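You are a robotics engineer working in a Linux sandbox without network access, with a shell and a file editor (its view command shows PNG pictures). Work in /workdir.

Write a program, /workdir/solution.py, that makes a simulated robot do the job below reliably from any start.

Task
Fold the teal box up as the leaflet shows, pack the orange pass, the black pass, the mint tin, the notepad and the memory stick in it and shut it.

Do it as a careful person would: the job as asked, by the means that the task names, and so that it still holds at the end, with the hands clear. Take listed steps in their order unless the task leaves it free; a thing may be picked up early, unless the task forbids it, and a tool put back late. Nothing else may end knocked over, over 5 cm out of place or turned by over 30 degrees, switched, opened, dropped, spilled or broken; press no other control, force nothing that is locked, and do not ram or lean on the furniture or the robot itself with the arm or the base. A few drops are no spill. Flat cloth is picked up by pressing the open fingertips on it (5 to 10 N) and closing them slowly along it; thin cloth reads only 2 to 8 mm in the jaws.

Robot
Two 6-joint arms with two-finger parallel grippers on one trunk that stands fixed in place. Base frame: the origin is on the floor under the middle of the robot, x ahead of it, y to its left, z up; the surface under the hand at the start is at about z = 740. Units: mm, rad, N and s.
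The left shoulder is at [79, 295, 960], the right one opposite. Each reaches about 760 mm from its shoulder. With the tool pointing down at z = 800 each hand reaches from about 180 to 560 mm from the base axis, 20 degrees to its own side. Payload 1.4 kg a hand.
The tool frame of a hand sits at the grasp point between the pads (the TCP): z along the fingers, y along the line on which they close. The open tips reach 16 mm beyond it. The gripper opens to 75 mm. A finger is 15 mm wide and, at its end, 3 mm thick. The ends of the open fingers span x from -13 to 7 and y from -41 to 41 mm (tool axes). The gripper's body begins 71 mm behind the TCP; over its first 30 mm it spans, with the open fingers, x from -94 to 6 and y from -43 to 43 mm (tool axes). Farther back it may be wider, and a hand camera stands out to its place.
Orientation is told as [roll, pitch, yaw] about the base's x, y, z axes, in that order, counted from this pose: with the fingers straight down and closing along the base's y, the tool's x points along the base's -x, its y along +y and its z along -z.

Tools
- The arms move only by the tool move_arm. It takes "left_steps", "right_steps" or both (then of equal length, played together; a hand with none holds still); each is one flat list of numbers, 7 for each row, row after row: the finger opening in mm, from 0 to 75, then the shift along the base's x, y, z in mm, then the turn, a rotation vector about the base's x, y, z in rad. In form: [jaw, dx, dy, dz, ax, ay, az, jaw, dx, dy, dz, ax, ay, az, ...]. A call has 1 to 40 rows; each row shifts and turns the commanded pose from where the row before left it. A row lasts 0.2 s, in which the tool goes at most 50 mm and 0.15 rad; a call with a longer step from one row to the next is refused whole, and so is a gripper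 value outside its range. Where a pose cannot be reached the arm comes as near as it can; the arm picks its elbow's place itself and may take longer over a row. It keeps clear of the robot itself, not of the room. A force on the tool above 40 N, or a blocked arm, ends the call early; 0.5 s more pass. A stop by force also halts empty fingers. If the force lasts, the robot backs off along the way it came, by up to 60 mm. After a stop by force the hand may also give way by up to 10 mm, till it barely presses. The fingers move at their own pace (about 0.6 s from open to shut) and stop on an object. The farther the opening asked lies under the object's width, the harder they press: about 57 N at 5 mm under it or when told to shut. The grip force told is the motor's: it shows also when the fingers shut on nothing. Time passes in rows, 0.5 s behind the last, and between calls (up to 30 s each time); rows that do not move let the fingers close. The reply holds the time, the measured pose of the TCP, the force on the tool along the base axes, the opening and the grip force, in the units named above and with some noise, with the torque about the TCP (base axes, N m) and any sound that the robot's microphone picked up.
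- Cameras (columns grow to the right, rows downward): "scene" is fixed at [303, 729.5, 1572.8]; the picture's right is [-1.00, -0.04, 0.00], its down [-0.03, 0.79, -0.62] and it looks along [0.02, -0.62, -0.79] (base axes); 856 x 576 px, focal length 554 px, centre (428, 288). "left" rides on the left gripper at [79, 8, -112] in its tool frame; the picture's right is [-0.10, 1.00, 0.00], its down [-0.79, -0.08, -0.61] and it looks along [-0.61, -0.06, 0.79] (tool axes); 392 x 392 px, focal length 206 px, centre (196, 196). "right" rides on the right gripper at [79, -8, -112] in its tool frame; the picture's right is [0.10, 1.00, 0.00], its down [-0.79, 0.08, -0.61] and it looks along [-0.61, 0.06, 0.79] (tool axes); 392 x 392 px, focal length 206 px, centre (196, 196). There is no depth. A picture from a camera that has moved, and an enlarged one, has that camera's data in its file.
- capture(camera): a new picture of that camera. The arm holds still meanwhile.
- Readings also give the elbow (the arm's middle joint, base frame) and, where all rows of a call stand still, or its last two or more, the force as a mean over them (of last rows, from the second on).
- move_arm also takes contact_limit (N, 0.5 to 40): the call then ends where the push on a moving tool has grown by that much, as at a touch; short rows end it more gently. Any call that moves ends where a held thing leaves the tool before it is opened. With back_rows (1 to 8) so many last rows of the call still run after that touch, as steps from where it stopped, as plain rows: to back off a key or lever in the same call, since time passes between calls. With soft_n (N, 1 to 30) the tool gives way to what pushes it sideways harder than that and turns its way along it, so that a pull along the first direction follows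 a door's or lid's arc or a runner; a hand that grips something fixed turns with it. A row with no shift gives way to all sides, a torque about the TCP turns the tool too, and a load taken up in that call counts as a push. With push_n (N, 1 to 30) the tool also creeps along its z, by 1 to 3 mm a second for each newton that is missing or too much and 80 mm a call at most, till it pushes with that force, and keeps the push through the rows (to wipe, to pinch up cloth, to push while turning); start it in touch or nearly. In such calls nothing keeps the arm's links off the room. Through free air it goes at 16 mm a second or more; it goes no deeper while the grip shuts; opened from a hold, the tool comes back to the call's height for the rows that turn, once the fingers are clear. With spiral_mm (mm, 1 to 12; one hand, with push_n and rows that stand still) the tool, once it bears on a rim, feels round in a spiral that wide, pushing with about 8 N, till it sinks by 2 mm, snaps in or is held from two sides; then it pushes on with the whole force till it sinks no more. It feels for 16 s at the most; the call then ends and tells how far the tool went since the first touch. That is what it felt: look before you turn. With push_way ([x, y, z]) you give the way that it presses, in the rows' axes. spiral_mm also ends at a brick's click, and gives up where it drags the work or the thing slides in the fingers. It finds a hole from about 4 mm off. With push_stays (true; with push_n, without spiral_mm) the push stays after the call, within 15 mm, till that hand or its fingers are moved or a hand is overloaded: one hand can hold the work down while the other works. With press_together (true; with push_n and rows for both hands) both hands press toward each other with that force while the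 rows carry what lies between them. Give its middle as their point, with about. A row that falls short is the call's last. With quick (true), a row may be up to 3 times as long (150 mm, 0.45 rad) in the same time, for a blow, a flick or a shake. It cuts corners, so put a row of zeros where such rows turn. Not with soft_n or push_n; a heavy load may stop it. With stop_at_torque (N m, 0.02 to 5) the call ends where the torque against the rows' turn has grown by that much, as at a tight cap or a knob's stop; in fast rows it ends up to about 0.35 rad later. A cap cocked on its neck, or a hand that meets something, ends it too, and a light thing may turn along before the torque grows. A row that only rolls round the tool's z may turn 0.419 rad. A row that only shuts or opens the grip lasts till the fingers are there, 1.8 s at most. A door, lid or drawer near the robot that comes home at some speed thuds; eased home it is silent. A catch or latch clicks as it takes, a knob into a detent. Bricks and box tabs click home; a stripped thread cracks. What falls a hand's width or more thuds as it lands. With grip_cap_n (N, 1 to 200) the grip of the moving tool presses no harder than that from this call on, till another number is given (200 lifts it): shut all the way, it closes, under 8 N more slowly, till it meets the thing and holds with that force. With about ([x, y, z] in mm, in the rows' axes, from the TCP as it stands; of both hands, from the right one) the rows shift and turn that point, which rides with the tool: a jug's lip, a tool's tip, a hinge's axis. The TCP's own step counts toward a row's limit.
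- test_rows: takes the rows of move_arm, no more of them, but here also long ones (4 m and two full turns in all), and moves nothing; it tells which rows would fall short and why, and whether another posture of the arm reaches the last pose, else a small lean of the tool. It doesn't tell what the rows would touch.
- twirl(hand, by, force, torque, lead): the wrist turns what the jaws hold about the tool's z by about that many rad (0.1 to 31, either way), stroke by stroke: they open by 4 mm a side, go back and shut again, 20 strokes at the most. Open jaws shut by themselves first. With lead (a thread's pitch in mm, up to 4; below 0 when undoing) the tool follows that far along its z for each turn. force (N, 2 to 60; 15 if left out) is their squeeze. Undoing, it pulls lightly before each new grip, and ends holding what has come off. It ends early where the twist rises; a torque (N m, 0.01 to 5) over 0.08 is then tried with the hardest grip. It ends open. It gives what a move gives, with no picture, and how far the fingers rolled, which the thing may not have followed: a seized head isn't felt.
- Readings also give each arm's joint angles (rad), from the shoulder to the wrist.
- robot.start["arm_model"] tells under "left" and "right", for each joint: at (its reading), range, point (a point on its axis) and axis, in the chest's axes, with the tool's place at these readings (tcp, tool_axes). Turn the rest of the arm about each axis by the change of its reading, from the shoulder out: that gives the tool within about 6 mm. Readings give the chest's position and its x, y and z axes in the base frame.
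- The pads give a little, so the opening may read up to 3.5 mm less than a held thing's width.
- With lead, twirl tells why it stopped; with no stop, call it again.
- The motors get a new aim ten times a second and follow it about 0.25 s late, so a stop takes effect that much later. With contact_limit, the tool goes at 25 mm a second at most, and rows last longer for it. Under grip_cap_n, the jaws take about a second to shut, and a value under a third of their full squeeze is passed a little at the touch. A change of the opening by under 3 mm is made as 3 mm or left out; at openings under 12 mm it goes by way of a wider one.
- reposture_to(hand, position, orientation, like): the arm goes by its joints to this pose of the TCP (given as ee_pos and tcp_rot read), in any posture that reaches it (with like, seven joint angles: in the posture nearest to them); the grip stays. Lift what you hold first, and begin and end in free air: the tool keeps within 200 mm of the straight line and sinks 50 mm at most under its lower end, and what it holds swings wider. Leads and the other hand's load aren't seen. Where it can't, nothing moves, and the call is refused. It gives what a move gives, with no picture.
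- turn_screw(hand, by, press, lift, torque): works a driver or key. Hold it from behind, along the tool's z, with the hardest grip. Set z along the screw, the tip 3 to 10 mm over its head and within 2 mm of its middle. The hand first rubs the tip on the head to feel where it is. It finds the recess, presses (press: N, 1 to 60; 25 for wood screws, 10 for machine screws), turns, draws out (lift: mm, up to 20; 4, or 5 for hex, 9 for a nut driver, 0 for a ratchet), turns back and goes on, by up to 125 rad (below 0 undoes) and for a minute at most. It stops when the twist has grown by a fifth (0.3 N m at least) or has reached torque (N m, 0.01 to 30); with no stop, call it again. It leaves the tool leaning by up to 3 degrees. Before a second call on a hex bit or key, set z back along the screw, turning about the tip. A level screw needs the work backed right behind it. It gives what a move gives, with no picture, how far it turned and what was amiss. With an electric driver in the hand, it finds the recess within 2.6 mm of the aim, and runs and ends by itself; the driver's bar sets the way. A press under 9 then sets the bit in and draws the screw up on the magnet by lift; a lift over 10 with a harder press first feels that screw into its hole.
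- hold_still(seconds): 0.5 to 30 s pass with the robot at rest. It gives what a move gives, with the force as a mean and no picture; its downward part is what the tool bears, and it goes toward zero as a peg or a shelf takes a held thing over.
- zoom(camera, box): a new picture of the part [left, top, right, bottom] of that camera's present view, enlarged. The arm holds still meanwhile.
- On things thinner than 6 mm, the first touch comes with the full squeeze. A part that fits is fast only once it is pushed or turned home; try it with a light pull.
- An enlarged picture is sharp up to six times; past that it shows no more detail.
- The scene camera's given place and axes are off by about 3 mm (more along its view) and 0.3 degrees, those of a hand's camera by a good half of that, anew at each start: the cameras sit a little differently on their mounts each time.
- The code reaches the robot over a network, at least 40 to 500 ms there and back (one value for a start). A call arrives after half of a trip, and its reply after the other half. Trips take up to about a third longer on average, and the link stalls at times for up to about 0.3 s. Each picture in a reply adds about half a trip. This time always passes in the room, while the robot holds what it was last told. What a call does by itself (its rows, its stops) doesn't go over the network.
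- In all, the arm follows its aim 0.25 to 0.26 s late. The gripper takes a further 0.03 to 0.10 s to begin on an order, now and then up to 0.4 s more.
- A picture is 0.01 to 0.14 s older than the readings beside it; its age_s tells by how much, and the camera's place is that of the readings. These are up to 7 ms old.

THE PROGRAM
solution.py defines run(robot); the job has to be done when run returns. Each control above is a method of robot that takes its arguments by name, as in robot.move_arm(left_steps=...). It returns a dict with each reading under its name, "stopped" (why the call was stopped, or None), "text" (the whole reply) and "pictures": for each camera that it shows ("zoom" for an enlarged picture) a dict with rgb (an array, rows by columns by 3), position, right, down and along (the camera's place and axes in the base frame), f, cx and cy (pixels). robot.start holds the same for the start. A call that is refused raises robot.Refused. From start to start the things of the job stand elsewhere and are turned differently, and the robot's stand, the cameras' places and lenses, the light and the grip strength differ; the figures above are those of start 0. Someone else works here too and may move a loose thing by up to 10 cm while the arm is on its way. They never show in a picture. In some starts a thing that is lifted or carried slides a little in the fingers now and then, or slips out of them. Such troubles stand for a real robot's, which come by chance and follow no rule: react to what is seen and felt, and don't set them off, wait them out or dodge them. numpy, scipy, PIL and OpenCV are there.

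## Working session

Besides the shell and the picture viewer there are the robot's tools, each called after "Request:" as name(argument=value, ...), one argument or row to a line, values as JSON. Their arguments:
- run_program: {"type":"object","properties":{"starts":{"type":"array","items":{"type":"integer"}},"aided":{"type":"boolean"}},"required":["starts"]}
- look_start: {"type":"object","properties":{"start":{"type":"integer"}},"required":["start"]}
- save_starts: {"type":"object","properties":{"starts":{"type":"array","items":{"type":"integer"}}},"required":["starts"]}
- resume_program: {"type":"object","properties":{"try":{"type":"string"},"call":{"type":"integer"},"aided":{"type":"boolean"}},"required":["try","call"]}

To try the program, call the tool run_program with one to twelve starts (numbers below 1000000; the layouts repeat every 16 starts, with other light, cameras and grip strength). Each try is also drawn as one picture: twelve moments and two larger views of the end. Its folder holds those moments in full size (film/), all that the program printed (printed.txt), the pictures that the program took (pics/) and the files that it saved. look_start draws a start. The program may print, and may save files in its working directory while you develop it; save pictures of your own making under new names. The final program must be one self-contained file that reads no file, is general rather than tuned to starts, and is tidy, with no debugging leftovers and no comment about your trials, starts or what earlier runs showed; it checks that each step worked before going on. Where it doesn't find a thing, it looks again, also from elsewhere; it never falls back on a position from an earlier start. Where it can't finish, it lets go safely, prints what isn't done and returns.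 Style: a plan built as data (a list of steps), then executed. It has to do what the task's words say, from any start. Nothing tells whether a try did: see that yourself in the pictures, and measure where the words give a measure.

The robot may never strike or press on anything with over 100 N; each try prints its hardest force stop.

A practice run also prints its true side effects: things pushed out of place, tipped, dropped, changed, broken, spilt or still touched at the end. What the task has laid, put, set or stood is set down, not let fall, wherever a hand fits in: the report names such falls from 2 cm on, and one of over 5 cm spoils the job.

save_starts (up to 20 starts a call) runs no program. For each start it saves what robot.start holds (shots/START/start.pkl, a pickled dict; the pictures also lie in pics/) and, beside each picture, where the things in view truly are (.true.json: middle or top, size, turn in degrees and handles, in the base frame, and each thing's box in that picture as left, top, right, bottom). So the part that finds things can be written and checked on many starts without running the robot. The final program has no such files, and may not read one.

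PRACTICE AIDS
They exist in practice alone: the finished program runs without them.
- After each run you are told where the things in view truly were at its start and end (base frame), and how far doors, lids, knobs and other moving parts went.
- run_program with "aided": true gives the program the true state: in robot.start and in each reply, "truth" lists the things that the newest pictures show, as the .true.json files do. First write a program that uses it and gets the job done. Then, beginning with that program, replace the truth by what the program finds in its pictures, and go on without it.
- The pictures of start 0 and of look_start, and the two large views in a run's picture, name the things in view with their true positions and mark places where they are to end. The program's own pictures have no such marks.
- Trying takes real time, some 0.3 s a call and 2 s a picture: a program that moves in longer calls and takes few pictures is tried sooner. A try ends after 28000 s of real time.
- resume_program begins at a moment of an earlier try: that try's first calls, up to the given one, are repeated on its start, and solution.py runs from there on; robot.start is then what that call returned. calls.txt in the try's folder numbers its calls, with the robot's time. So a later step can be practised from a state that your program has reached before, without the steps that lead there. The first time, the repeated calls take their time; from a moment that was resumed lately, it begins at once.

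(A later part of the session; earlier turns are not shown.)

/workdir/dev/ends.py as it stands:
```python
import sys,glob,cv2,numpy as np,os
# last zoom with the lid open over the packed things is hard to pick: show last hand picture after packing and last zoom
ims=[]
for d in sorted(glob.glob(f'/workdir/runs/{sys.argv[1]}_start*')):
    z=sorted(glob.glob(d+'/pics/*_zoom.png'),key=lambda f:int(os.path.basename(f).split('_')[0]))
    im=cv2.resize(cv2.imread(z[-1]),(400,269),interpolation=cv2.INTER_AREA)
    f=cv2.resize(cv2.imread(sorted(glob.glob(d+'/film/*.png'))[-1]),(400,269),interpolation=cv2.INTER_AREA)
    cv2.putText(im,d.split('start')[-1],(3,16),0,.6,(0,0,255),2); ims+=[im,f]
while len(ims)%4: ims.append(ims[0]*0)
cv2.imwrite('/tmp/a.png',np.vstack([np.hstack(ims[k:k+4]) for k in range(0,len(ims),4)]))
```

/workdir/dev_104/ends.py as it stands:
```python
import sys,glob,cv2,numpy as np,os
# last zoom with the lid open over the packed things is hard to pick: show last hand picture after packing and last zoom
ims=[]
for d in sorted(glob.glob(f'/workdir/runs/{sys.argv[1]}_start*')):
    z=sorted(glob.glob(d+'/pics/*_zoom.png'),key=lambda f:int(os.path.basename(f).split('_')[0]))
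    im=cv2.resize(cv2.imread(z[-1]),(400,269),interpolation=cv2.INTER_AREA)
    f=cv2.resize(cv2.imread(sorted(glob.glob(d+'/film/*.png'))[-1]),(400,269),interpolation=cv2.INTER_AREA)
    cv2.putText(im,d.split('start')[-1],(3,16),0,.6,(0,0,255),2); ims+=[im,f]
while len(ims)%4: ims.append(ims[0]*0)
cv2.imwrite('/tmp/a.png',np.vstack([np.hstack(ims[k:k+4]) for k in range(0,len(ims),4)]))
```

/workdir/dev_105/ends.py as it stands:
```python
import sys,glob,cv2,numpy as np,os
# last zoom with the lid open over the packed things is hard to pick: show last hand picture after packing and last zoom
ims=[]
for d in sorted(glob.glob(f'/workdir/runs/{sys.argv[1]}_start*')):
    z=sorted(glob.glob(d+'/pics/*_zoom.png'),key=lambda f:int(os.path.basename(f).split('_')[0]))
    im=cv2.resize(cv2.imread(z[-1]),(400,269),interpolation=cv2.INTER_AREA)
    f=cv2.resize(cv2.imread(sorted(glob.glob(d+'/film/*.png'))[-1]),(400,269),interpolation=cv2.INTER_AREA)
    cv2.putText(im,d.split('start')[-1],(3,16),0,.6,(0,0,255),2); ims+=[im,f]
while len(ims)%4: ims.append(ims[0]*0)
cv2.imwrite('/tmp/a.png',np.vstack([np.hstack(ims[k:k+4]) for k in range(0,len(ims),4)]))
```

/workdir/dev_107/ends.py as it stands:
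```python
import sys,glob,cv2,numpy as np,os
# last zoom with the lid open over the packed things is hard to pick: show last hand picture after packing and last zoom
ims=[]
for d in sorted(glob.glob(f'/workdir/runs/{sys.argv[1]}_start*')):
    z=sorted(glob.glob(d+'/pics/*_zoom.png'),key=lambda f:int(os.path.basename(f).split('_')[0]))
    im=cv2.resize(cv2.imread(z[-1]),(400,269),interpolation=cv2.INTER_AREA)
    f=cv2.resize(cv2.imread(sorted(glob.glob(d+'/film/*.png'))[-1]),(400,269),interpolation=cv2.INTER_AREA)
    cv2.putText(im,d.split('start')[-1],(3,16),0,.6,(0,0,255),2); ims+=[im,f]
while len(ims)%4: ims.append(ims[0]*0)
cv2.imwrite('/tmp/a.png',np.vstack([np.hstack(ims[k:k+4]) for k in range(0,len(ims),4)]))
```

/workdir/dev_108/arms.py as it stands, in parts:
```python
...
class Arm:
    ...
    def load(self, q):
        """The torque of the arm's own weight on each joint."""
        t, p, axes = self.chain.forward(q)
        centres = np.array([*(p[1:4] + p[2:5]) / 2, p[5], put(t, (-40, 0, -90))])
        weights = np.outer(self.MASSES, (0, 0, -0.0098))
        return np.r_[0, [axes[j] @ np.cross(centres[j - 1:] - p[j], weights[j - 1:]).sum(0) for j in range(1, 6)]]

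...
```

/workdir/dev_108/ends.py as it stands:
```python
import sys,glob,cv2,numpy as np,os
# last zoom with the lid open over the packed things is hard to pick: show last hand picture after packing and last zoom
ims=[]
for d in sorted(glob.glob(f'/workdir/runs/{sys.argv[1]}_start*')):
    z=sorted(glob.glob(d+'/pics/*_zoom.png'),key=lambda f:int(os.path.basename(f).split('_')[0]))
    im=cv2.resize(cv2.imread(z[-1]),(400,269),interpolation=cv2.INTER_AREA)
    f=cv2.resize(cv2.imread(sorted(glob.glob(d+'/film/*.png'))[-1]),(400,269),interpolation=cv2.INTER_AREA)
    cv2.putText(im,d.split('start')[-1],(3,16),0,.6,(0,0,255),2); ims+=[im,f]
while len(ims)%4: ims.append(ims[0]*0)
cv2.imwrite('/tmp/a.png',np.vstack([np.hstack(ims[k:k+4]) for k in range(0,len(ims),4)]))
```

```bash
cd /workdir/dev; cat > packed.py <<'EOF'
import sys,glob,cv2,numpy as np,os,json
# for each try, the late hand-camera picture that shows most of the packed box (orange + mint + yellow + red within teal)
ims=[]
for d in sorted(glob.glob(f'/workdir/runs/{sys.argv[1]}_start*')):
    fs=sorted(glob.glob(d+'/pics/*_left.png')+glob.glob(d+'/pics/*_right.png'),key=lambda f:int(os.path.basename(f).split('_')[0]))[-36:]
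    best=None
    for k,f in enumerate(fs):
        im=cv2.imread(f); h,s,v=cv2.split(cv2.cvtColor(cv2.GaussianBlur(im,(0,0),1),cv2.COLOR_BGR2HSV))
        orange=((h>6)&(h<20)&(s>120)&(v>70)).sum(); red=(((h<5)|(h>170))&(s>110)&(v>50)).sum(); yellow=((h>21)&(h<38)&(s>80)&(v>80)).sum()
        teal=((h>78)&(h<100)&(s>50)).mean()
        sc=(orange*red*yellow)**(1/3)*(teal>.1)
        j=json.load(open(f[:-3]+'json'))
        ims_k=(sc,k,f)
        if best is None: best=[]
        best.append(ims_k)
    top=max(b[0] for b in best)
    f=[b for b in best if b[0]>.6*top][-1][2]
    im=cv2.imread(f); cv2.putText(im,d.split('start')[-1]+' '+os.path.basename(f),(3,16),0,.6,(0,0,255),2); ims.append(im)
while len(ims)%4: ims.append(ims[0]*0)
cv2.imwrite('/tmp/a.png',np.vstack([np.hstack(ims[k:k+4]) for k in range(0,len(ims),4)]))
EOF
python3 packed.py 109
```

```text
(no output)
```

View /tmp/a.png

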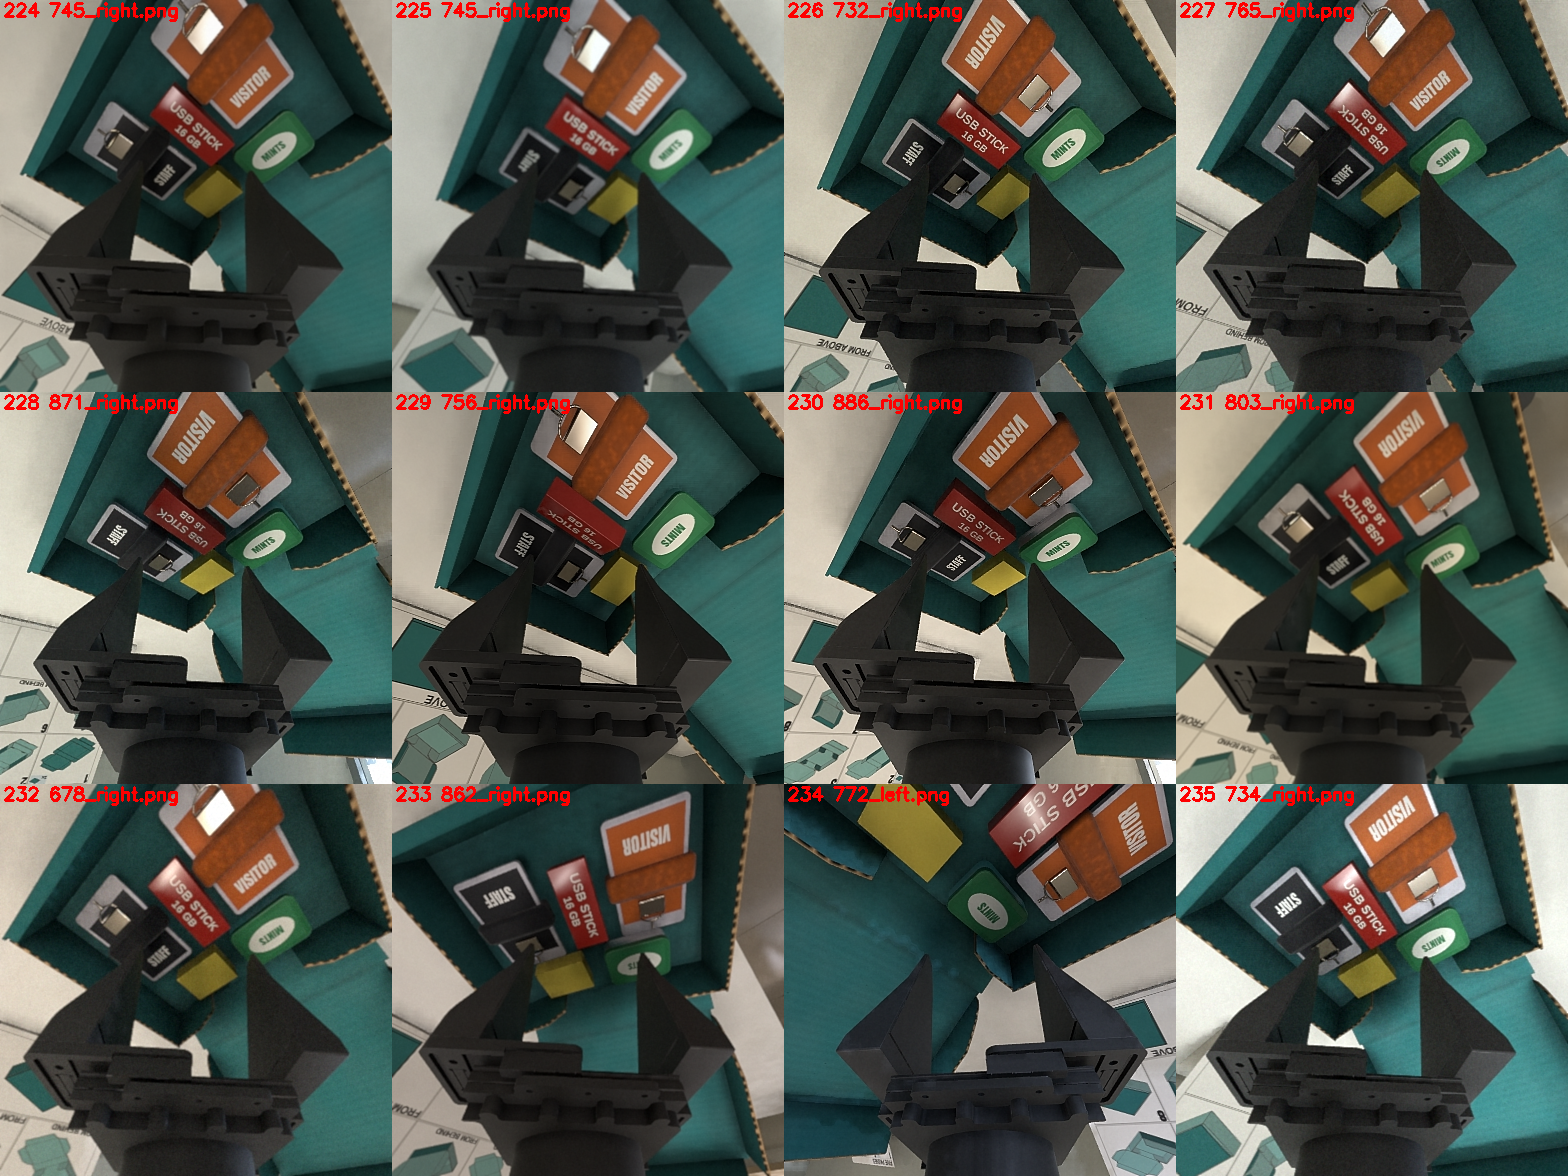

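Request:
run_program(
  starts=[236,237,238,239,240,241,242,243,244,245,246,247],
)

```text
start 236: the program ran to its end; ended at 1523 s after 729 calls; force stops 0; side effects: none; picture: runs/110_start236/film.png
truly, at the start (base frame, mm): teal box middle [425.0, -112.0, 741.0], turned -9.0 degrees; orange pass middle [271.0, -417.0, 748.0], turned 86.0 degrees; teal box inside top [425.0, -110.0, 743.0], turned -9.0 degrees; black pass middle [406.0, -477.0, 748.0], turned 1.0 degrees; mint tin middle [298.0, 270.0, 749.0], turned -152.0 degrees; notepad middle [304.0, 451.0, 749.0], turned 174.0 degrees; memory stick middle [446.0, 350.0, 749.0], turned 137.0 degrees; teal box left lid wing middle [339.0, 139.0, 741.0], turned to 0.0 degrees (shut 90.0, open 0.0); teal box left back ear middle [311.0, 24.0, 741.0], turned to 0.0 degrees (shut 90.0, open 0.0); teal box left front ear middle [275.0, -208.0, 741.0], turned to -0.0 degrees (shut 90.0, open 0.0); teal box left side middle [293.0, -92.0, 741.0], turned to 0.0 degrees (shut 90.0, open 0.0); teal box lid middle [460.0, 117.0, 741.0], turned to 0.0 degrees (shut 90.0, open 0.0); teal box front wall middle [407.0, -229.0, 741.0], turned to -0.0 degrees (shut 90.0, open 0.0); teal box back wall middle [443.0, 5.0, 741.0], turned to -0.0 degrees (shut 90.0, open 0.0); teal box wall top middle [402.0, -258.0, 741.0], turned to -0.0 degrees (shut 90.0, open 0.0); teal box inner wall middle [398.0, -287.0, 741.0], turned to -0.0 degrees (shut 90.0, open 0.0)
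truly, at the end (base frame, mm): teal box middle [361.0, -66.0, 741.0], turned -1.0 degrees; green lanyard head middle [300.0, -789.0, 795.0], turned -90.0 degrees; teal box wall top middle [359.0, -155.0, 795.0], turned to 89.8 degrees (shut 90.0, open 0.0); teal box left front ear middle [282.0, -154.0, 768.0], turned to 89.6 degrees (shut 90.0, open 0.0); teal box front wall middle [359.0, -158.0, 768.0], turned to 89.5 degrees (shut 90.0, open 0.0); teal box inner wall middle [360.0, -151.0, 768.0], turned to 89.4 degrees (shut 90.0, open 0.0); teal box lid flap middle [360.0, -147.0, 769.0], turned to 87.0 degrees (shut 90.0, open 0.0); pass sleeve middle [200.0, -861.0, 784.0], turned -90.0 degrees
truly, parts that move: teal box left lid wing turns from 90 (shut) to 0 (open) degrees: 0 at the start, 0 to 155.4 on the way, 90.2 at the end; teal box left back ear turns from 90 (shut) to 0 (open) degrees: 0 at the start, -78 to 160.6 on the way, 93.7 at the end; teal box left front ear turns from 90 (shut) to 0 (open) degrees: -0 at the start, -78.1 to 141 on the way, 89.6 at the end; teal box left side turns from 90 (shut) to 0 (open) degrees: 0 at the start, 0 to 160.8 on the way, 90.2 at the end; teal box lid turns from 90 (shut) to 0 (open) degrees: 0 at the start, -1.7 to 93.1 on the way, 92.8 at the end; teal box front wall turns from 90 (shut) to 0 (open) degrees: -0 at the start, -0.1 to 90.5 on the way, 89.5 at the end; teal box back wall turns from 90 (shut) to 0 (open) degrees: -0 at the start, -0.1 to 89.1 on the way, 88.1 at the end; teal box wall top turns from 90 (shut) to 0 (open) degrees: -0 at the start, -0 to 101.9 on the way, 89.8 at the end

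start 237: the program ran to its end; ended at 1502 s after 766 calls; force stops 0; side effects: none; picture: runs/110_start237/film.png
truly, at the start (base frame, mm): teal box middle [382.0, -137.0, 741.0], turned 31.0 degrees; orange pass middle [371.0, -456.0, 748.0], turned -34.0 degrees; teal box inside top [381.0, -136.0, 743.0], turned 31.0 degrees; black pass middle [572.0, -341.0, 748.0], turned 129.0 degrees; mint tin middle [492.0, 338.0, 749.0], turned -11.0 degrees; notepad middle [458.0, 226.0, 749.0], turned -91.0 degrees; memory stick middle [537.0, 448.0, 749.0], turned -5.0 degrees; teal box right lid wing middle [368.0, 128.0, 741.0], turned to 0.0 degrees (shut 90.0, open 0.0); teal box left side middle [268.0, -205.0, 741.0], turned to 0.0 degrees (shut 90.0, open 0.0); teal box lid middle [264.0, 62.0, 741.0], turned to -0.0 degrees (shut 90.0, open 0.0); teal box lid flap middle [208.0, 155.0, 741.0], turned to 0.0 degrees (shut 90.0, open 0.0); teal box left back ear middle [208.0, -104.0, 741.0], turned to 0.0 degrees (shut 90.0, open 0.0); teal box right back ear middle [436.0, 32.0, 741.0], turned to 0.0 degrees (shut 90.0, open 0.0); teal box back wall middle [322.0, -35.0, 741.0], turned to -0.0 degrees (shut 90.0, open 0.0); teal box left front ear middle [328.0, -306.0, 741.0], turned to -0.0 degrees (shut 90.0, open 0.0); teal box front wall middle [443.0, -239.0, 741.0], turned to -0.0 degrees (shut 90.0, open 0.0)
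truly, at the end (base frame, mm): teal box middle [363.0, -75.0, 741.0], turned 0.0 degrees; green lanyard head middle [300.0, -789.0, 795.0], turned -90.0 degrees; teal box wall top middle [363.0, -163.0, 795.0], turned to 90.0 degrees (shut 90.0, open 0.0); teal box front wall middle [363.0, -166.0, 768.0], turned to 89.5 degrees (shut 90.0, open 0.0); teal box inner wall middle [363.0, -159.0, 768.0], turned to 89.2 degrees (shut 90.0, open 0.0)
truly, parts that move: teal box right lid wing turns from 90 (shut) to 0 (open) degrees: 0 at the start, 0 to 156.6 on the way, 93.1 at the end; teal box left side turns from 90 (shut) to 0 (open) degrees: 0 at the start, 0 to 159.9 on the way, 90.4 at the end; teal box lid turns from 90 (shut) to 0 (open) degrees: -0 at the start, -1.7 to 93.6 on the way, 93.5 at the end; teal box lid flap turns from 90 (shut) to 0 (open) degrees: 0 at the start, 0 to 126.4 on the way, 86.3 at the end; teal box left back ear turns from 90 (shut) to 0 (open) degrees: 0 at the start, -75.3 to 158.9 on the way, 92.6 at the end; teal box right back ear turns from 90 (shut) to 0 (open) degrees: 0 at the start, -76.8 to 168.9 on the way, 92.7 at the end; teal box back wall turns from 90 (shut) to 0 (open) degrees: -0 at the start, -0.1 to 88 on the way, 88 at the end; teal box left front ear turns from 90 (shut) to 0 (open) degrees: -0 at the start, -72 to 139.3 on the way, 89.6 at the end

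start 238: the program ran to its end; ended at 1675 s after 860 calls; force stops 0; side effects: none; picture: runs/110_start238/film.png
truly, at the start (base frame, mm): teal box middle [454.0, 42.0, 741.0], turned -10.0 degrees; orange pass middle [347.0, -234.0, 748.0], turned 11.0 degrees; teal box inside top [454.0, 44.0, 743.0], turned -10.0 degrees; black pass middle [705.0, -250.0, 748.0], turned 34.0 degrees; mint tin middle [535.0, 450.0, 749.0], turned -5.0 degrees; notepad middle [545.0, 578.0, 749.0], turned 167.0 degrees; memory stick middle [340.0, 483.0, 749.0], turned -162.0 degrees; teal box left front ear middle [303.0, -51.0, 741.0], turned to -0.0 degrees (shut 90.0, open 0.0); teal box left side middle [323.0, 65.0, 741.0], turned to 0.0 degrees (shut 90.0, open 0.0); teal box front wall middle [434.0, -74.0, 741.0], turned to -0.0 degrees (shut 90.0, open 0.0); teal box wall top middle [428.0, -104.0, 741.0], turned to -0.0 degrees (shut 90.0, open 0.0); teal box inner wall middle [423.0, -133.0, 741.0], turned to -0.0 degrees (shut 90.0, open 0.0); teal box left back ear middle [343.0, 181.0, 741.0], turned to 0.0 degrees (shut 90.0, open 0.0); teal box back wall middle [474.0, 159.0, 741.0], turned to -0.0 degrees (shut 90.0, open 0.0); teal box right front ear middle [565.0, -96.0, 741.0], turned to -0.0 degrees (shut 90.0, open 0.0); teal box right side middle [585.0, 19.0, 741.0], turned to 0.0 degrees (shut 90.0, open 0.0)
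truly, at the end (base frame, mm): teal box middle [348.0, -32.0, 741.0], turned -21.0 degrees; green lanyard head middle [350.0, -689.0, 795.0], turned -90.0 degrees; pass sleeve middle [250.0, -761.0, 784.0], turned -90.0 degrees; long lanyard rest middle [341.0, -765.0, 765.0], turned -90.0 degrees; teal box wall top middle [317.0, -114.0, 795.0], turned to 89.5 degrees (shut 90.0, open 0.0); teal box front wall middle [315.0, -117.0, 768.0], turned to 89.5 degrees (shut 90.0, open 0.0); teal box inner wall middle [318.0, -111.0, 769.0], turned to 89.7 degrees (shut 90.0, open 0.0); teal box lid flap middle [319.0, -107.0, 772.0], turned to 87.4 degrees (shut 90.0, open 0.0)
truly, parts that move: teal box left front ear turns from 90 (shut) to 0 (open) degrees: -0 at the start, -78.7 to 142.4 on the way, 89.6 at the end; teal box left side turns from 90 (shut) to 0 (open) degrees: 0 at the start, 0 to 161 on the way, 90.6 at the end; teal box front wall turns from 90 (shut) to 0 (open) degrees: -0 at the start, -0.1 to 90.5 on the way, 89.5 at the end; teal box wall top turns from 90 (shut) to 0 (open) degrees: -0 at the start, -0 to 104 on the way, 89.5 at the end; teal box inner wall turns from 90 (shut) to 0 (open) degrees: -0 at the start, -4.2 to 110.4 on the way, 89.7 at the end; teal box left back ear turns from 90 (shut) to 0 (open) degrees: 0 at the start, -78.6 to 154.5 on the way, 91 at the end; teal box back wall turns from 90 (shut) to 0 (open) degrees: -0 at the start, -0.1 to 90.5 on the way, 87.7 at the end; teal box right front ear turns from 90 (shut) to 0 (open) degrees: -0 at the start, -76.5 to 141.2 on the way, 89.6 at the end

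start 239: the program ran to its end; ended at 1716 s after 707 calls; force stops 0; side effects: none; picture: runs/110_start239/film.png
truly, at the start (base frame, mm): teal box middle [404.0, -71.0, 741.0], turned -7.0 degrees; orange pass middle [318.0, -452.0, 748.0], turned -157.0 degrees; teal box inside top [404.0, -69.0, 743.0], turned -7.0 degrees; black pass middle [483.0, -365.0, 748.0], turned -114.0 degrees; mint tin middle [320.0, 340.0, 749.0], turned 106.0 degrees; notepad middle [356.0, 465.0, 749.0], turned 93.0 degrees; memory stick middle [400.0, 377.0, 749.0], turned -58.0 degrees; teal box left side middle [271.0, -53.0, 741.0], turned to 0.0 degrees (shut 90.0, open 0.0); teal box left front ear middle [256.0, -170.0, 741.0], turned to -0.0 degrees (shut 90.0, open 0.0); teal box front wall middle [388.0, -188.0, 741.0], turned to -0.0 degrees (shut 90.0, open 0.0); teal box wall top middle [384.0, -218.0, 741.0], turned to -0.0 degrees (shut 90.0, open 0.0); teal box inner wall middle [381.0, -247.0, 741.0], turned to -0.0 degrees (shut 90.0, open 0.0); teal box left lid wing middle [312.0, 178.0, 741.0], turned to 0.0 degrees (shut 90.0, open 0.0); teal box left back ear middle [287.0, 63.0, 741.0], turned to 0.0 degrees (shut 90.0, open 0.0); teal box back wall middle [419.0, 47.0, 741.0], turned to -0.0 degrees (shut 90.0, open 0.0); teal box right side middle [536.0, -88.0, 741.0], turned to 0.0 degrees (shut 90.0, open 0.0)
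truly, at the end (base frame, mm): teal box middle [364.0, -62.0, 741.0], turned 0.0 degrees; green lanyard head middle [300.0, -789.0, 795.0], turned -90.0 degrees; teal box wall top middle [364.0, -150.0, 795.0], turned to 90.0 degrees (shut 90.0, open 0.0); teal box left front ear middle [287.0, -150.0, 768.0], turned to 89.6 degrees (shut 90.0, open 0.0); teal box front wall middle [364.0, -153.0, 768.0], turned to 89.5 degrees (shut 90.0, open 0.0); teal box inner wall middle [364.0, -146.0, 768.0], turned to 89.3 degrees (shut 90.0, open 0.0); teal box lid flap middle [364.0, -142.0, 772.0], turned to 87.2 degrees (shut 90.0, open 0.0)
truly, parts that move: teal box left side turns from 90 (shut) to 0 (open) degrees: 0 at the start, 0 to 159.9 on the way, 90.4 at the end; teal box left front ear turns from 90 (shut) to 0 (open) degrees: -0 at the start, -73.4 to 141.7 on the way, 89.6 at the end; teal box front wall turns from 90 (shut) to 0 (open) degrees: -0 at the start, -0.1 to 90.5 on the way, 89.5 at the end; teal box wall top turns from 90 (shut) to 0 (open) degrees: -0 at the start, -0 to 98.7 on the way, 90 at the end; teal box inner wall turns from 90 (shut) to 0 (open) degrees: -0 at the start, -3.2 to 110.7 on the way, 89.3 at the end; teal box left lid wing turns from 90 (shut) to 0 (open) degrees: 0 at the start, 0 to 160.7 on the way, 90.7 at the end; teal box left back ear turns from 90 (shut) to 0 (open) degrees: 0 at the start, -75.3 to 156.3 on the way, 92.9 at the end; teal box back wall turns from 90 (shut) to 0 (open) degrees: -0 at the start, -0.1 to 39 on the way, 39 at the end

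start 240: the program ran to its end; ended at 1443 s after 690 calls; force stops 0; side effects: none; picture: runs/110_start240/film.png
truly, at the start (base frame, mm): teal box middle [365.0, -128.0, 741.0], turned -2.0 degrees; orange pass middle [271.0, -389.0, 748.0], turned -129.0 degrees; teal box inside top [365.0, -126.0, 743.0], turned -2.0 degrees; black pass middle [449.0, -418.0, 748.0], turned 164.0 degrees; mint tin middle [298.0, 353.0, 749.0], turned -4.0 degrees; notepad middle [403.0, 476.0, 749.0], turned -64.0 degrees; memory stick middle [384.0, 349.0, 749.0], turned 103.0 degrees; teal box lid flap middle [379.0, 212.0, 741.0], turned to 0.0 degrees (shut 90.0, open 0.0); teal box lid middle [374.0, 104.0, 741.0], turned to 0.0 degrees (shut 90.0, open 0.0); teal box left lid wing middle [252.0, 112.0, 741.0], turned to 0.0 degrees (shut 90.0, open 0.0); teal box right lid wing middle [497.0, 102.0, 741.0], turned to 0.0 degrees (shut 90.0, open 0.0); teal box left side middle [232.0, -122.0, 741.0], turned to 0.0 degrees (shut 90.0, open 0.0); teal box back wall middle [370.0, -9.0, 741.0], turned to -0.0 degrees (shut 90.0, open 0.0); teal box left back ear middle [237.0, -5.0, 741.0], turned to 0.0 degrees (shut 90.0, open 0.0); teal box front wall middle [360.0, -246.0, 741.0], turned to -0.0 degrees (shut 90.0, open 0.0); teal box left front ear middle [227.0, -239.0, 741.0], turned to -0.0 degrees (shut 90.0, open 0.0)
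truly, at the end (base frame, mm): teal box middle [368.0, -56.0, 741.0], turned 0.0 degrees; green lanyard head middle [300.0, -789.0, 795.0], turned -90.0 degrees; teal box wall top middle [367.0, -144.0, 795.0], turned to 90.1 degrees (shut 90.0, open 0.0); teal box left front ear middle [290.0, -144.0, 768.0], turned to 89.6 degrees (shut 90.0, open 0.0); teal box front wall middle [367.0, -148.0, 768.0], turned to 89.5 degrees (shut 90.0, open 0.0); teal box inner wall middle [367.0, -141.0, 768.0], turned to 89.1 degrees (shut 90.0, open 0.0); teal box lid flap middle [367.0, -136.0, 768.0], turned to 86.8 degrees (shut 90.0, open 0.0)
truly, parts that move: teal box lid flap turns from 90 (shut) to 0 (open) degrees: 0 at the start, 0 to 134 on the way, 86.8 at the end; teal box lid turns from 90 (shut) to 0 (open) degrees: 0 at the start, -1.8 to 93.1 on the way, 93.1 at the end; teal box left lid wing turns from 90 (shut) to 0 (open) degrees: 0 at the start, 0 to 157.7 on the way, 90.9 at the end; teal box right lid wing turns from 90 (shut) to 0 (open) degrees: 0 at the start, 0 to 151.5 on the way, 90.1 at the end; teal box left side turns from 90 (shut) to 0 (open) degrees: 0 at the start, 0 to 160.5 on the way, 90.5 at the end; teal box back wall turns from 90 (shut) to 0 (open) degrees: -0 at the start, -0.1 to 38.5 on the way, 38.4 at the end; teal box left back ear turns from 90 (shut) to 0 (open) degrees: 0 at the start, -77.2 to 153.1 on the way, 90.8 at the end; teal box front wall turns from 90 (shut) to 0 (open) degrees: -0 at the start, -0.1 to 90.6 on the way, 89.5 at the end

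start 241: the program ran to its end; ended at 1608 s after 786 calls; force stops 0; side effects: none; picture: runs/110_start241/film.png
truly, at the start (base frame, mm): teal box middle [402.0, -4.0, 741.0], turned -7.0 degrees; orange pass middle [357.0, -342.0, 748.0], turned 148.0 degrees; teal box inside top [402.0, -2.0, 743.0], turned -7.0 degrees; black pass middle [553.0, -266.0, 748.0], turned 24.0 degrees; mint tin middle [296.0, 429.0, 749.0], turned -62.0 degrees; notepad middle [418.0, 425.0, 749.0], turned 90.0 degrees; memory stick middle [639.0, 374.0, 749.0], turned -112.0 degrees; teal box left front ear middle [255.0, -103.0, 741.0], turned to -0.0 degrees (shut 90.0, open 0.0); teal box front wall middle [387.0, -121.0, 741.0], turned to -0.0 degrees (shut 90.0, open 0.0); teal box wall top middle [383.0, -151.0, 741.0], turned to -0.0 degrees (shut 90.0, open 0.0); teal box inner wall middle [379.0, -180.0, 741.0], turned to -0.0 degrees (shut 90.0, open 0.0); teal box left side middle [270.0, 13.0, 741.0], turned to 0.0 degrees (shut 90.0, open 0.0); teal box left back ear middle [285.0, 130.0, 741.0], turned to 0.0 degrees (shut 90.0, open 0.0); teal box left lid wing middle [310.0, 245.0, 741.0], turned to 0.0 degrees (shut 90.0, open 0.0); teal box right front ear middle [519.0, -138.0, 741.0], turned to -0.0 degrees (shut 90.0, open 0.0); teal box back wall middle [417.0, 113.0, 741.0], turned to -0.0 degrees (shut 90.0, open 0.0)
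truly, at the end (base frame, mm): green lanyard head middle [300.0, -689.0, 795.0], turned -90.0 degrees; pass sleeve middle [200.0, -761.0, 784.0], turned -90.0 degrees; long lanyard rest middle [291.0, -765.0, 765.0], turned -90.0 degrees; teal box wall top middle [392.0, -133.0, 795.0], turned to 89.6 degrees (shut 90.0, open 0.0); teal box front wall middle [391.0, -136.0, 768.0], turned to 89.5 degrees (shut 90.0, open 0.0); teal box inner wall middle [392.0, -129.0, 769.0], turned to 89.6 degrees (shut 90.0, open 0.0); teal box lid flap middle [392.0, -125.0, 768.0], turned to 86.4 degrees (shut 90.0, open 0.0)
truly, parts that move: teal box left front ear turns from 90 (shut) to 0 (open) degrees: -0 at the start, -73.8 to 140.7 on the way, 89.6 at the end; teal box front wall turns from 90 (shut) to 0 (open) degrees: -0 at the start, -0.1 to 90.6 on the way, 89.5 at the end; teal box wall top turns from 90 (shut) to 0 (open) degrees: -0 at the start, -0 to 100.5 on the way, 89.6 at the end; teal box inner wall turns from 90 (shut) to 0 (open) degrees: -0 at the start, -4.1 to 109.3 on the way, 89.6 at the end; teal box left side turns from 90 (shut) to 0 (open) degrees: 0 at the start, 0 to 159.5 on the way, 90.1 at the end; teal box left back ear turns from 90 (shut) to 0 (open) degrees: 0 at the start, -73.9 to 157.4 on the way, 93.3 at the end; teal box left lid wing turns from 90 (shut) to 0 (open) degrees: 0 at the start, 0 to 156.1 on the way, 90.6 at the end; teal box right front ear turns from 90 (shut) to 0 (open) degrees: -0 at the start, -76.7 to 142 on the way, 89.6 at the end

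start 242: the program ran to its end; ended at 1514 s after 656 calls; force stops 0; side effects: none; picture: runs/110_start242/film.png
truly, at the start (base frame, mm): teal box middle [419.0, -103.0, 741.0], turned -3.0 degrees; orange pass middle [321.0, -409.0, 748.0], turned 29.0 degrees; teal box inside top [419.0, -102.0, 743.0], turned -3.0 degrees; black pass middle [567.0, -400.0, 748.0], turned 39.0 degrees; mint tin middle [531.0, 318.0, 749.0], turned 171.0 degrees; notepad middle [352.0, 313.0, 749.0], turned 52.0 degrees; memory stick middle [613.0, 414.0, 749.0], turned 155.0 degrees; teal box left lid wing middle [308.0, 137.0, 741.0], turned to 0.0 degrees (shut 90.0, open 0.0); teal box front wall middle [413.0, -222.0, 741.0], turned to -0.0 degrees (shut 90.0, open 0.0); teal box left front ear middle [280.0, -214.0, 741.0], turned to -0.0 degrees (shut 90.0, open 0.0); teal box wall top middle [411.0, -251.0, 741.0], turned to -0.0 degrees (shut 90.0, open 0.0); teal box left back ear middle [292.0, 21.0, 741.0], turned to 0.0 degrees (shut 90.0, open 0.0); teal box left side middle [286.0, -97.0, 741.0], turned to 0.0 degrees (shut 90.0, open 0.0); teal box inner wall middle [410.0, -281.0, 741.0], turned to -0.0 degrees (shut 90.0, open 0.0); teal box lid middle [431.0, 128.0, 741.0], turned to 0.0 degrees (shut 90.0, open 0.0); teal box back wall middle [425.0, 15.0, 741.0], turned to -0.0 degrees (shut 90.0, open 0.0)
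truly, at the end (base frame, mm): teal box middle [389.0, -73.0, 741.0], turned 2.0 degrees; green lanyard head middle [350.0, -789.0, 795.0], turned -90.0 degrees; teal box left front ear middle [315.0, -164.0, 768.0], turned to 89.6 degrees (shut 90.0, open 0.0); teal box wall top middle [392.0, -161.0, 795.0], turned to 90.2 degrees (shut 90.0, open 0.0); teal box front wall middle [392.0, -164.0, 768.0], turned to 89.5 degrees (shut 90.0, open 0.0); teal box inner wall middle [392.0, -157.0, 768.0], turned to 89.0 degrees (shut 90.0, open 0.0); teal box lid flap middle [392.0, -153.0, 772.0], turned to 87.6 degrees (shut 90.0, open 0.0)
truly, parts that move: teal box left lid wing turns from 90 (shut) to 0 (open) degrees: 0 at the start, 0 to 162.1 on the way, 91.4 at the end; teal box front wall turns from 90 (shut) to 0 (open) degrees: -0 at the start, -0.1 to 90.5 on the way, 89.5 at the end; teal box left front ear turns from 90 (shut) to 0 (open) degrees: -0 at the start, -78.9 to 142.3 on the way, 89.6 at the end; teal box wall top turns from 90 (shut) to 0 (open) degrees: -0 at the start, -0 to 98 on the way, 90.2 at the end; teal box left back ear turns from 90 (shut) to 0 (open) degrees: 0 at the start, -78.9 to 156.5 on the way, 92.4 at the end; teal box left side turns from 90 (shut) to 0 (open) degrees: 0 at the start, 0 to 161.2 on the way, 90.4 at the end; teal box inner wall turns from 90 (shut) to 0 (open) degrees: -0 at the start, -0 to 110.4 on the way, 89 at the end; teal box lid turns from 90 (shut) to 0 (open) degrees: 0 at the start, -1.9 to 92.2 on the way, 92.2 at the end

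start 243: the program ran to its end; ended at 1483 s after 718 calls; force stops 1, the hardest at 40 N; side effects: none; picture: runs/110_start243/film.png
truly, at the start (base frame, mm): teal box middle [374.0, -178.0, 741.0], turned 15.0 degrees; orange pass middle [288.0, -488.0, 748.0], turned 118.0 degrees; teal box inside top [374.0, -176.0, 743.0], turned 15.0 degrees; black pass middle [593.0, -508.0, 748.0], turned 126.0 degrees; mint tin middle [272.0, 257.0, 749.0], turned 60.0 degrees; notepad middle [374.0, 344.0, 749.0], turned 155.0 degrees; memory stick middle [613.0, 230.0, 749.0], turned 9.0 degrees; teal box left front ear middle [275.0, -325.0, 741.0], turned to -0.0 degrees (shut 90.0, open 0.0); teal box front wall middle [404.0, -292.0, 741.0], turned to -0.0 degrees (shut 90.0, open 0.0); teal box wall top middle [412.0, -321.0, 741.0], turned to -0.0 degrees (shut 90.0, open 0.0); teal box left side middle [245.0, -211.0, 741.0], turned to 0.0 degrees (shut 90.0, open 0.0); teal box inner wall middle [419.0, -349.0, 741.0], turned to -0.0 degrees (shut 90.0, open 0.0); teal box right front ear middle [533.0, -257.0, 741.0], turned to -0.0 degrees (shut 90.0, open 0.0); teal box left back ear middle [216.0, -98.0, 741.0], turned to 0.0 degrees (shut 90.0, open 0.0); teal box lid flap middle [288.0, 151.0, 741.0], turned to 0.0 degrees (shut 90.0, open 0.0); teal box back wall middle [344.0, -63.0, 741.0], turned to -0.0 degrees (shut 90.0, open 0.0)
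truly, at the end (base frame, mm): teal box wall top middle [369.0, -215.0, 794.0], turned to 90.7 degrees (shut 90.0, open 0.0); teal box front wall middle [369.0, -218.0, 768.0], turned to 89.5 degrees (shut 90.0, open 0.0); teal box inner wall middle [369.0, -211.0, 768.0], turned to 88.5 degrees (shut 90.0, open 0.0); teal box lid flap middle [369.0, -207.0, 772.0], turned to 87.3 degrees (shut 90.0, open 0.0); teal box left side middle [264.0, -126.0, 768.0], turned to 90.4 degrees (shut 90.0, open 0.0); teal box left lid wing middle [268.0, -122.0, 774.0], turned to 90.8 degrees (shut 90.0, open 0.0); teal box lid middle [370.0, -119.0, 794.0], turned to 92.4 degrees (shut 90.0, open 0.0); green lanyard head middle [300.0, -839.0, 795.0], turned -90.0 degrees
truly, parts that move: teal box left front ear turns from 90 (shut) to 0 (open) degrees: -0 at the start, -76.9 to 138.4 on the way, 89.6 at the end; teal box front wall turns from 90 (shut) to 0 (open) degrees: -0 at the start, -0.1 to 90.6 on the way, 89.5 at the end; teal box wall top turns from 90 (shut) to 0 (open) degrees: -0 at the start, -0 to 106.3 on the way, 90.7 at the end; teal box left side turns from 90 (shut) to 0 (open) degrees: 0 at the start, 0 to 160.4 on the way, 90.4 at the end; teal box inner wall turns from 90 (shut) to 0 (open) degrees: -0 at the start, -0.1 to 110 on the way, 88.5 at the end; teal box right front ear turns from 90 (shut) to 0 (open) degrees: -0 at the start, -72.3 to 146.8 on the way, 89.6 at the end; teal box left back ear turns from 90 (shut) to 0 (open) degrees: 0 at the start, -76.9 to 155.1 on the way, 92.1 at the end; teal box lid flap turns from 90 (shut) to 0 (open) degrees: 0 at the start, 0 to 133.3 on the way, 87.3 at the end

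start 244: the program ran to its end; ended at 2033 s after 997 calls; force stops 0; side effects: none; picture: runs/110_start244/film.png
truly, at the start (base frame, mm): teal box middle [522.0, -85.0, 741.0], turned 32.0 degrees; orange pass middle [418.0, -334.0, 748.0], turned 51.0 degrees; teal box inside top [521.0, -84.0, 743.0], turned 32.0 degrees; black pass middle [631.0, -383.0, 748.0], turned 0.0 degrees; mint tin middle [536.0, 287.0, 749.0], turned -44.0 degrees; notepad middle [651.0, 494.0, 749.0], turned -43.0 degrees; memory stick middle [446.0, 491.0, 749.0], turned 15.0 degrees; teal box left back ear middle [347.0, -55.0, 741.0], turned to 0.0 degrees (shut 90.0, open 0.0); teal box left side middle [408.0, -155.0, 741.0], turned to 0.0 degrees (shut 90.0, open 0.0); teal box lid flap middle [344.0, 204.0, 741.0], turned to 0.0 degrees (shut 90.0, open 0.0); teal box left lid wing middle [294.0, 51.0, 741.0], turned to 0.0 degrees (shut 90.0, open 0.0); teal box lid middle [401.0, 112.0, 741.0], turned to -0.0 degrees (shut 90.0, open 0.0); teal box back wall middle [460.0, 16.0, 741.0], turned to -0.0 degrees (shut 90.0, open 0.0); teal box left front ear middle [470.0, -255.0, 741.0], turned to -0.0 degrees (shut 90.0, open 0.0); teal box right lid wing middle [503.0, 179.0, 741.0], turned to 0.0 degrees (shut 90.0, open 0.0); teal box front wall middle [584.0, -186.0, 741.0], turned to -0.0 degrees (shut 90.0, open 0.0)
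truly, at the end (base frame, mm): teal box middle [395.0, 31.0, 741.0], turned -10.0 degrees; teal box inside top [396.0, 33.0, 743.0], turned -10.0 degrees; green lanyard head middle [450.0, -739.0, 795.0], turned -90.0 degrees; pass sleeve middle [350.0, -811.0, 784.0], turned -90.0 degrees; teal box left back ear middle [335.0, 131.0, 768.0], turned to 90.7 degrees (shut 90.0, open 0.0); teal box back wall middle [412.0, 122.0, 768.0], turned to 87.8 degrees (shut 90.0, open 0.0)
truly, parts that move: teal box left back ear turns from 90 (shut) to 0 (open) degrees: 0 at the start, -77.1 to 155.6 on the way, 90.7 at the end; teal box left side turns from 90 (shut) to 0 (open) degrees: 0 at the start, 0 to 160.5 on the way, 90.4 at the end; teal box lid flap turns from 90 (shut) to 0 (open) degrees: 0 at the start, 0 to 132 on the way, 85.6 at the end; teal box left lid wing turns from 90 (shut) to 0 (open) degrees: 0 at the start, 0 to 163.3 on the way, 91.2 at the end; teal box lid turns from 90 (shut) to 0 (open) degrees: -0 at the start, -1.5 to 94.3 on the way, 94.2 at the end; teal box back wall turns from 90 (shut) to 0 (open) degrees: -0 at the start, -0.1 to 87.9 on the way, 87.8 at the end; teal box left front ear turns from 90 (shut) to 0 (open) degrees: -0 at the start, -77.1 to 140.4 on the way, 89.6 at the end; teal box right lid wing turns from 90 (shut) to 0 (open) degrees: 0 at the start, 0 to 157.6 on the way, 94.1 at the end

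start 245: the program ran to its end; ended at 1511 s after 752 calls; force stops 0; side effects: none; picture: runs/110_start245/film.png
truly, at the start (base frame, mm): teal box middle [357.0, -60.0, 741.0], turned 4.0 degrees; orange pass middle [246.0, -398.0, 748.0], turned 159.0 degrees; teal box inside top [357.0, -59.0, 743.0], turned 4.0 degrees; black pass middle [498.0, -349.0, 748.0], turned 16.0 degrees; mint tin middle [267.0, 475.0, 749.0], turned -72.0 degrees; notepad middle [470.0, 320.0, 749.0], turned 128.0 degrees; memory stick middle [345.0, 509.0, 749.0], turned 81.0 degrees; teal box lid flap middle [336.0, 279.0, 741.0], turned to 0.0 degrees (shut 90.0, open 0.0); teal box lid middle [343.0, 170.0, 741.0], turned to 0.0 degrees (shut 90.0, open 0.0); teal box left lid wing middle [220.0, 166.0, 741.0], turned to 0.0 degrees (shut 90.0, open 0.0); teal box right lid wing middle [465.0, 182.0, 741.0], turned to 0.0 degrees (shut 90.0, open 0.0); teal box back wall middle [350.0, 58.0, 741.0], turned to -0.0 degrees (shut 90.0, open 0.0); teal box left back ear middle [217.0, 48.0, 741.0], turned to 0.0 degrees (shut 90.0, open 0.0); teal box inner wall middle [369.0, -238.0, 741.0], turned to -0.0 degrees (shut 90.0, open 0.0); teal box right back ear middle [483.0, 65.0, 741.0], turned to 0.0 degrees (shut 90.0, open 0.0); teal box wall top middle [367.0, -208.0, 741.0], turned to -0.0 degrees (shut 90.0, open 0.0)
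truly, at the end (base frame, mm): teal box middle [385.0, -33.0, 741.0], turned 0.0 degrees; green lanyard head middle [250.0, -739.0, 795.0], turned -90.0 degrees; teal box wall top middle [384.0, -122.0, 794.0], turned to 90.8 degrees (shut 90.0, open 0.0); long lanyard rest middle [241.0, -815.0, 765.0], turned -90.0 degrees; teal box front wall middle [384.0, -125.0, 768.0], turned to 89.5 degrees (shut 90.0, open 0.0); teal box inner wall middle [384.0, -118.0, 768.0], turned to 88.4 degrees (shut 90.0, open 0.0); teal box lid flap middle [384.0, -114.0, 770.0], turned to 87.3 degrees (shut 90.0, open 0.0)
truly, parts that move: teal box lid flap turns from 90 (shut) to 0 (open) degrees: 0 at the start, 0 to 136 on the way, 87.3 at the end; teal box lid turns from 90 (shut) to 0 (open) degrees: 0 at the start, -1.7 to 92.8 on the way, 92.6 at the end; teal box left lid wing turns from 90 (shut) to 0 (open) degrees: 0 at the start, 0 to 158.6 on the way, 90.7 at the end; teal box right lid wing turns from 90 (shut) to 0 (open) degrees: 0 at the start, 0 to 159.1 on the way, 94.6 at the end; teal box back wall turns from 90 (shut) to 0 (open) degrees: -0 at the start, -0.1 to 88.1 on the way, 88.1 at the end; teal box left back ear turns from 90 (shut) to 0 (open) degrees: 0 at the start, -75.4 to 154.3 on the way, 91.3 at the end; teal box inner wall turns from 90 (shut) to 0 (open) degrees: -0 at the start, -2 to 110.8 on the way, 88.4 at the end; teal box right back ear turns from 90 (shut) to 0 (open) degrees: 0 at the start, -76.9 to 166.5 on the way, 94.6 at the end

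start 246: the program ran to its end; ended at 1660 s after 840 calls; force stops 0; side effects: none; picture: runs/110_start246/film.png
truly, at the start (base frame, mm): teal box middle [509.0, 59.0, 741.0], turned 13.0 degrees; orange pass middle [446.0, -266.0, 748.0], turned 48.0 degrees; teal box inside top [508.0, 60.0, 743.0], turned 13.0 degrees; black pass middle [682.0, -235.0, 748.0], turned -95.0 degrees; mint tin middle [541.0, 587.0, 749.0], turned -12.0 degrees; notepad middle [449.0, 536.0, 749.0], turned -7.0 degrees; memory stick middle [704.0, 374.0, 749.0], turned 113.0 degrees; teal box left lid wing middle [336.0, 259.0, 741.0], turned to 0.0 degrees (shut 90.0, open 0.0); teal box lid middle [456.0, 284.0, 741.0], turned to 0.0 degrees (shut 90.0, open 0.0); teal box left back ear middle [352.0, 143.0, 741.0], turned to 0.0 degrees (shut 90.0, open 0.0); teal box lid flap middle [431.0, 389.0, 741.0], turned to 0.0 degrees (shut 90.0, open 0.0); teal box back wall middle [482.0, 174.0, 741.0], turned to -0.0 degrees (shut 90.0, open 0.0); green lanyard head middle [450.0, -689.0, 795.0], turned -90.0 degrees; teal box right lid wing middle [575.0, 315.0, 741.0], turned to 0.0 degrees (shut 90.0, open 0.0); teal box left side middle [379.0, 28.0, 741.0], turned to 0.0 degrees (shut 90.0, open 0.0); teal box right back ear middle [611.0, 203.0, 741.0], turned to 0.0 degrees (shut 90.0, open 0.0)
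truly, at the end (base frame, mm): teal box middle [400.0, -13.0, 741.0], turned -20.0 degrees; green lanyard head middle [450.0, -689.0, 795.0], turned -90.0 degrees; pass sleeve middle [350.0, -761.0, 784.0], turned -90.0 degrees; long lanyard rest middle [441.0, -765.0, 765.0], turned -90.0 degrees; teal box wall top middle [371.0, -97.0, 794.0], turned to 91.0 degrees (shut 90.0, open 0.0); teal box left back ear middle [356.0, 93.0, 768.0], turned to 95.5 degrees (shut 90.0, open 0.0); teal box front wall middle [369.0, -100.0, 768.0], turned to 89.5 degrees (shut 90.0, open 0.0)
truly, parts that move: teal box left lid wing turns from 90 (shut) to 0 (open) degrees: 0 at the start, 0 to 156.9 on the way, 90.1 at the end; teal box lid turns from 90 (shut) to 0 (open) degrees: 0 at the start, -1.6 to 93.7 on the way, 93.7 at the end; teal box left back ear turns from 90 (shut) to 0 (open) degrees: 0 at the start, -73 to 161.2 on the way, 95.5 at the end; teal box lid flap turns from 90 (shut) to 0 (open) degrees: 0 at the start, 0 to 135.8 on the way, 86.2 at the end; teal box back wall turns from 90 (shut) to 0 (open) degrees: -0 at the start, -0.1 to 88.5 on the way, 88.5 at the end; teal box right lid wing turns from 90 (shut) to 0 (open) degrees: 0 at the start, 0 to 157.6 on the way, 93.8 at the end; teal box left side turns from 90 (shut) to 0 (open) degrees: 0 at the start, 0 to 159.6 on the way, 90.5 at the end; teal box right back ear turns from 90 (shut) to 0 (open) degrees: 0 at the start, -76.4 to 167.7 on the way, 99.4 at the end

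start 247: the program ran to its end; ended at 1435 s after 706 calls; force stops 0; side effects: none; picture: runs/110_start247/film.png
truly, at the start (base frame, mm): teal box middle [475.0, -81.0, 741.0], turned -1.0 degrees; orange pass middle [337.0, -441.0, 748.0], turned 43.0 degrees; teal box inside top [475.0, -80.0, 743.0], turned -1.0 degrees; black pass middle [495.0, -419.0, 748.0], turned 125.0 degrees; mint tin middle [306.0, 386.0, 749.0], turned -19.0 degrees; notepad middle [485.0, 536.0, 749.0], turned 55.0 degrees; memory stick middle [650.0, 455.0, 749.0], turned 15.0 degrees; teal box left front ear middle [340.0, -196.0, 741.0], turned to -0.0 degrees (shut 90.0, open 0.0); teal box inner wall middle [472.0, -259.0, 741.0], turned to -0.0 degrees (shut 90.0, open 0.0); green lanyard head middle [350.0, -739.0, 795.0], turned -90.0 degrees; teal box wall top middle [472.0, -229.0, 741.0], turned to -0.0 degrees (shut 90.0, open 0.0); teal box front wall middle [473.0, -200.0, 741.0], turned to -0.0 degrees (shut 90.0, open 0.0); teal box left side middle [342.0, -79.0, 741.0], turned to 0.0 degrees (shut 90.0, open 0.0); teal box lid flap middle [482.0, 258.0, 741.0], turned to 0.0 degrees (shut 90.0, open 0.0); long lanyard rest middle [341.0, -815.0, 765.0], turned -90.0 degrees; teal box left lid wing middle [357.0, 156.0, 741.0], turned to 0.0 degrees (shut 90.0, open 0.0)
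truly, at the end (base frame, mm): teal box middle [358.0, -61.0, 741.0], turned -11.0 degrees; green lanyard head middle [350.0, -739.0, 795.0], turned -90.0 degrees; teal box wall top middle [342.0, -148.0, 795.0], turned to 89.8 degrees (shut 90.0, open 0.0); teal box front wall middle [341.0, -151.0, 768.0], turned to 89.5 degrees (shut 90.0, open 0.0); teal box inner wall middle [343.0, -144.0, 768.0], turned to 89.4 degrees (shut 90.0, open 0.0); teal box lid flap middle [343.0, -140.0, 766.0], turned to 86.4 degrees (shut 90.0, open 0.0); long lanyard rest middle [341.0, -815.0, 765.0], turned -90.0 degrees
truly, parts that move: teal box left front ear turns from 90 (shut) to 0 (open) degrees: -0 at the start, -73.1 to 142.1 on the way, 89.6 at the end; teal box inner wall turns from 90 (shut) to 0 (open) degrees: -0 at the start, -2 to 110 on the way, 89.4 at the end; teal box wall top turns from 90 (shut) to 0 (open) degrees: -0 at the start, -0 to 98.3 on the way, 89.8 at the end; teal box front wall turns from 90 (shut) to 0 (open) degrees: -0 at the start, -0.1 to 90.6 on the way, 89.5 at the end; teal box left side turns from 90 (shut) to 0 (open) degrees: 0 at the start, 0 to 159.8 on the way, 90.1 at the end; teal box lid flap turns from 90 (shut) to 0 (open) degrees: 0 at the start, 0 to 137.1 on the way, 86.4 at the end; teal box left lid wing turns from 90 (shut) to 0 (open) degrees: 0 at the start, 0 to 155.4 on the way, 90.2 at the end; teal box back wall turns from 90 (shut) to 0 (open) degrees: -0 at the start, -0.1 to 88.7 on the way, 88.7 at the end
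```

```bash
cd /workdir/dev; python3 packed.py 110; cp /tmp/a.png /tmp/b.png; python3 ends.py 110; for d in ../runs/110_start*; do echo $d $(cat $d/printed.txt | head -3); done; grep -v -E " (move_arm|capture|zoom|hold_still|reposture_to)$" ../runs/110_start243/calls.txt | head
```

```text
../runs/110_start236
../runs/110_start237
../runs/110_start238
../runs/110_start239
../runs/110_start240
../runs/110_start241
../runs/110_start242
../runs/110_start243
../runs/110_start244
../runs/110_start245
../runs/110_start246
../runs/110_start247
```

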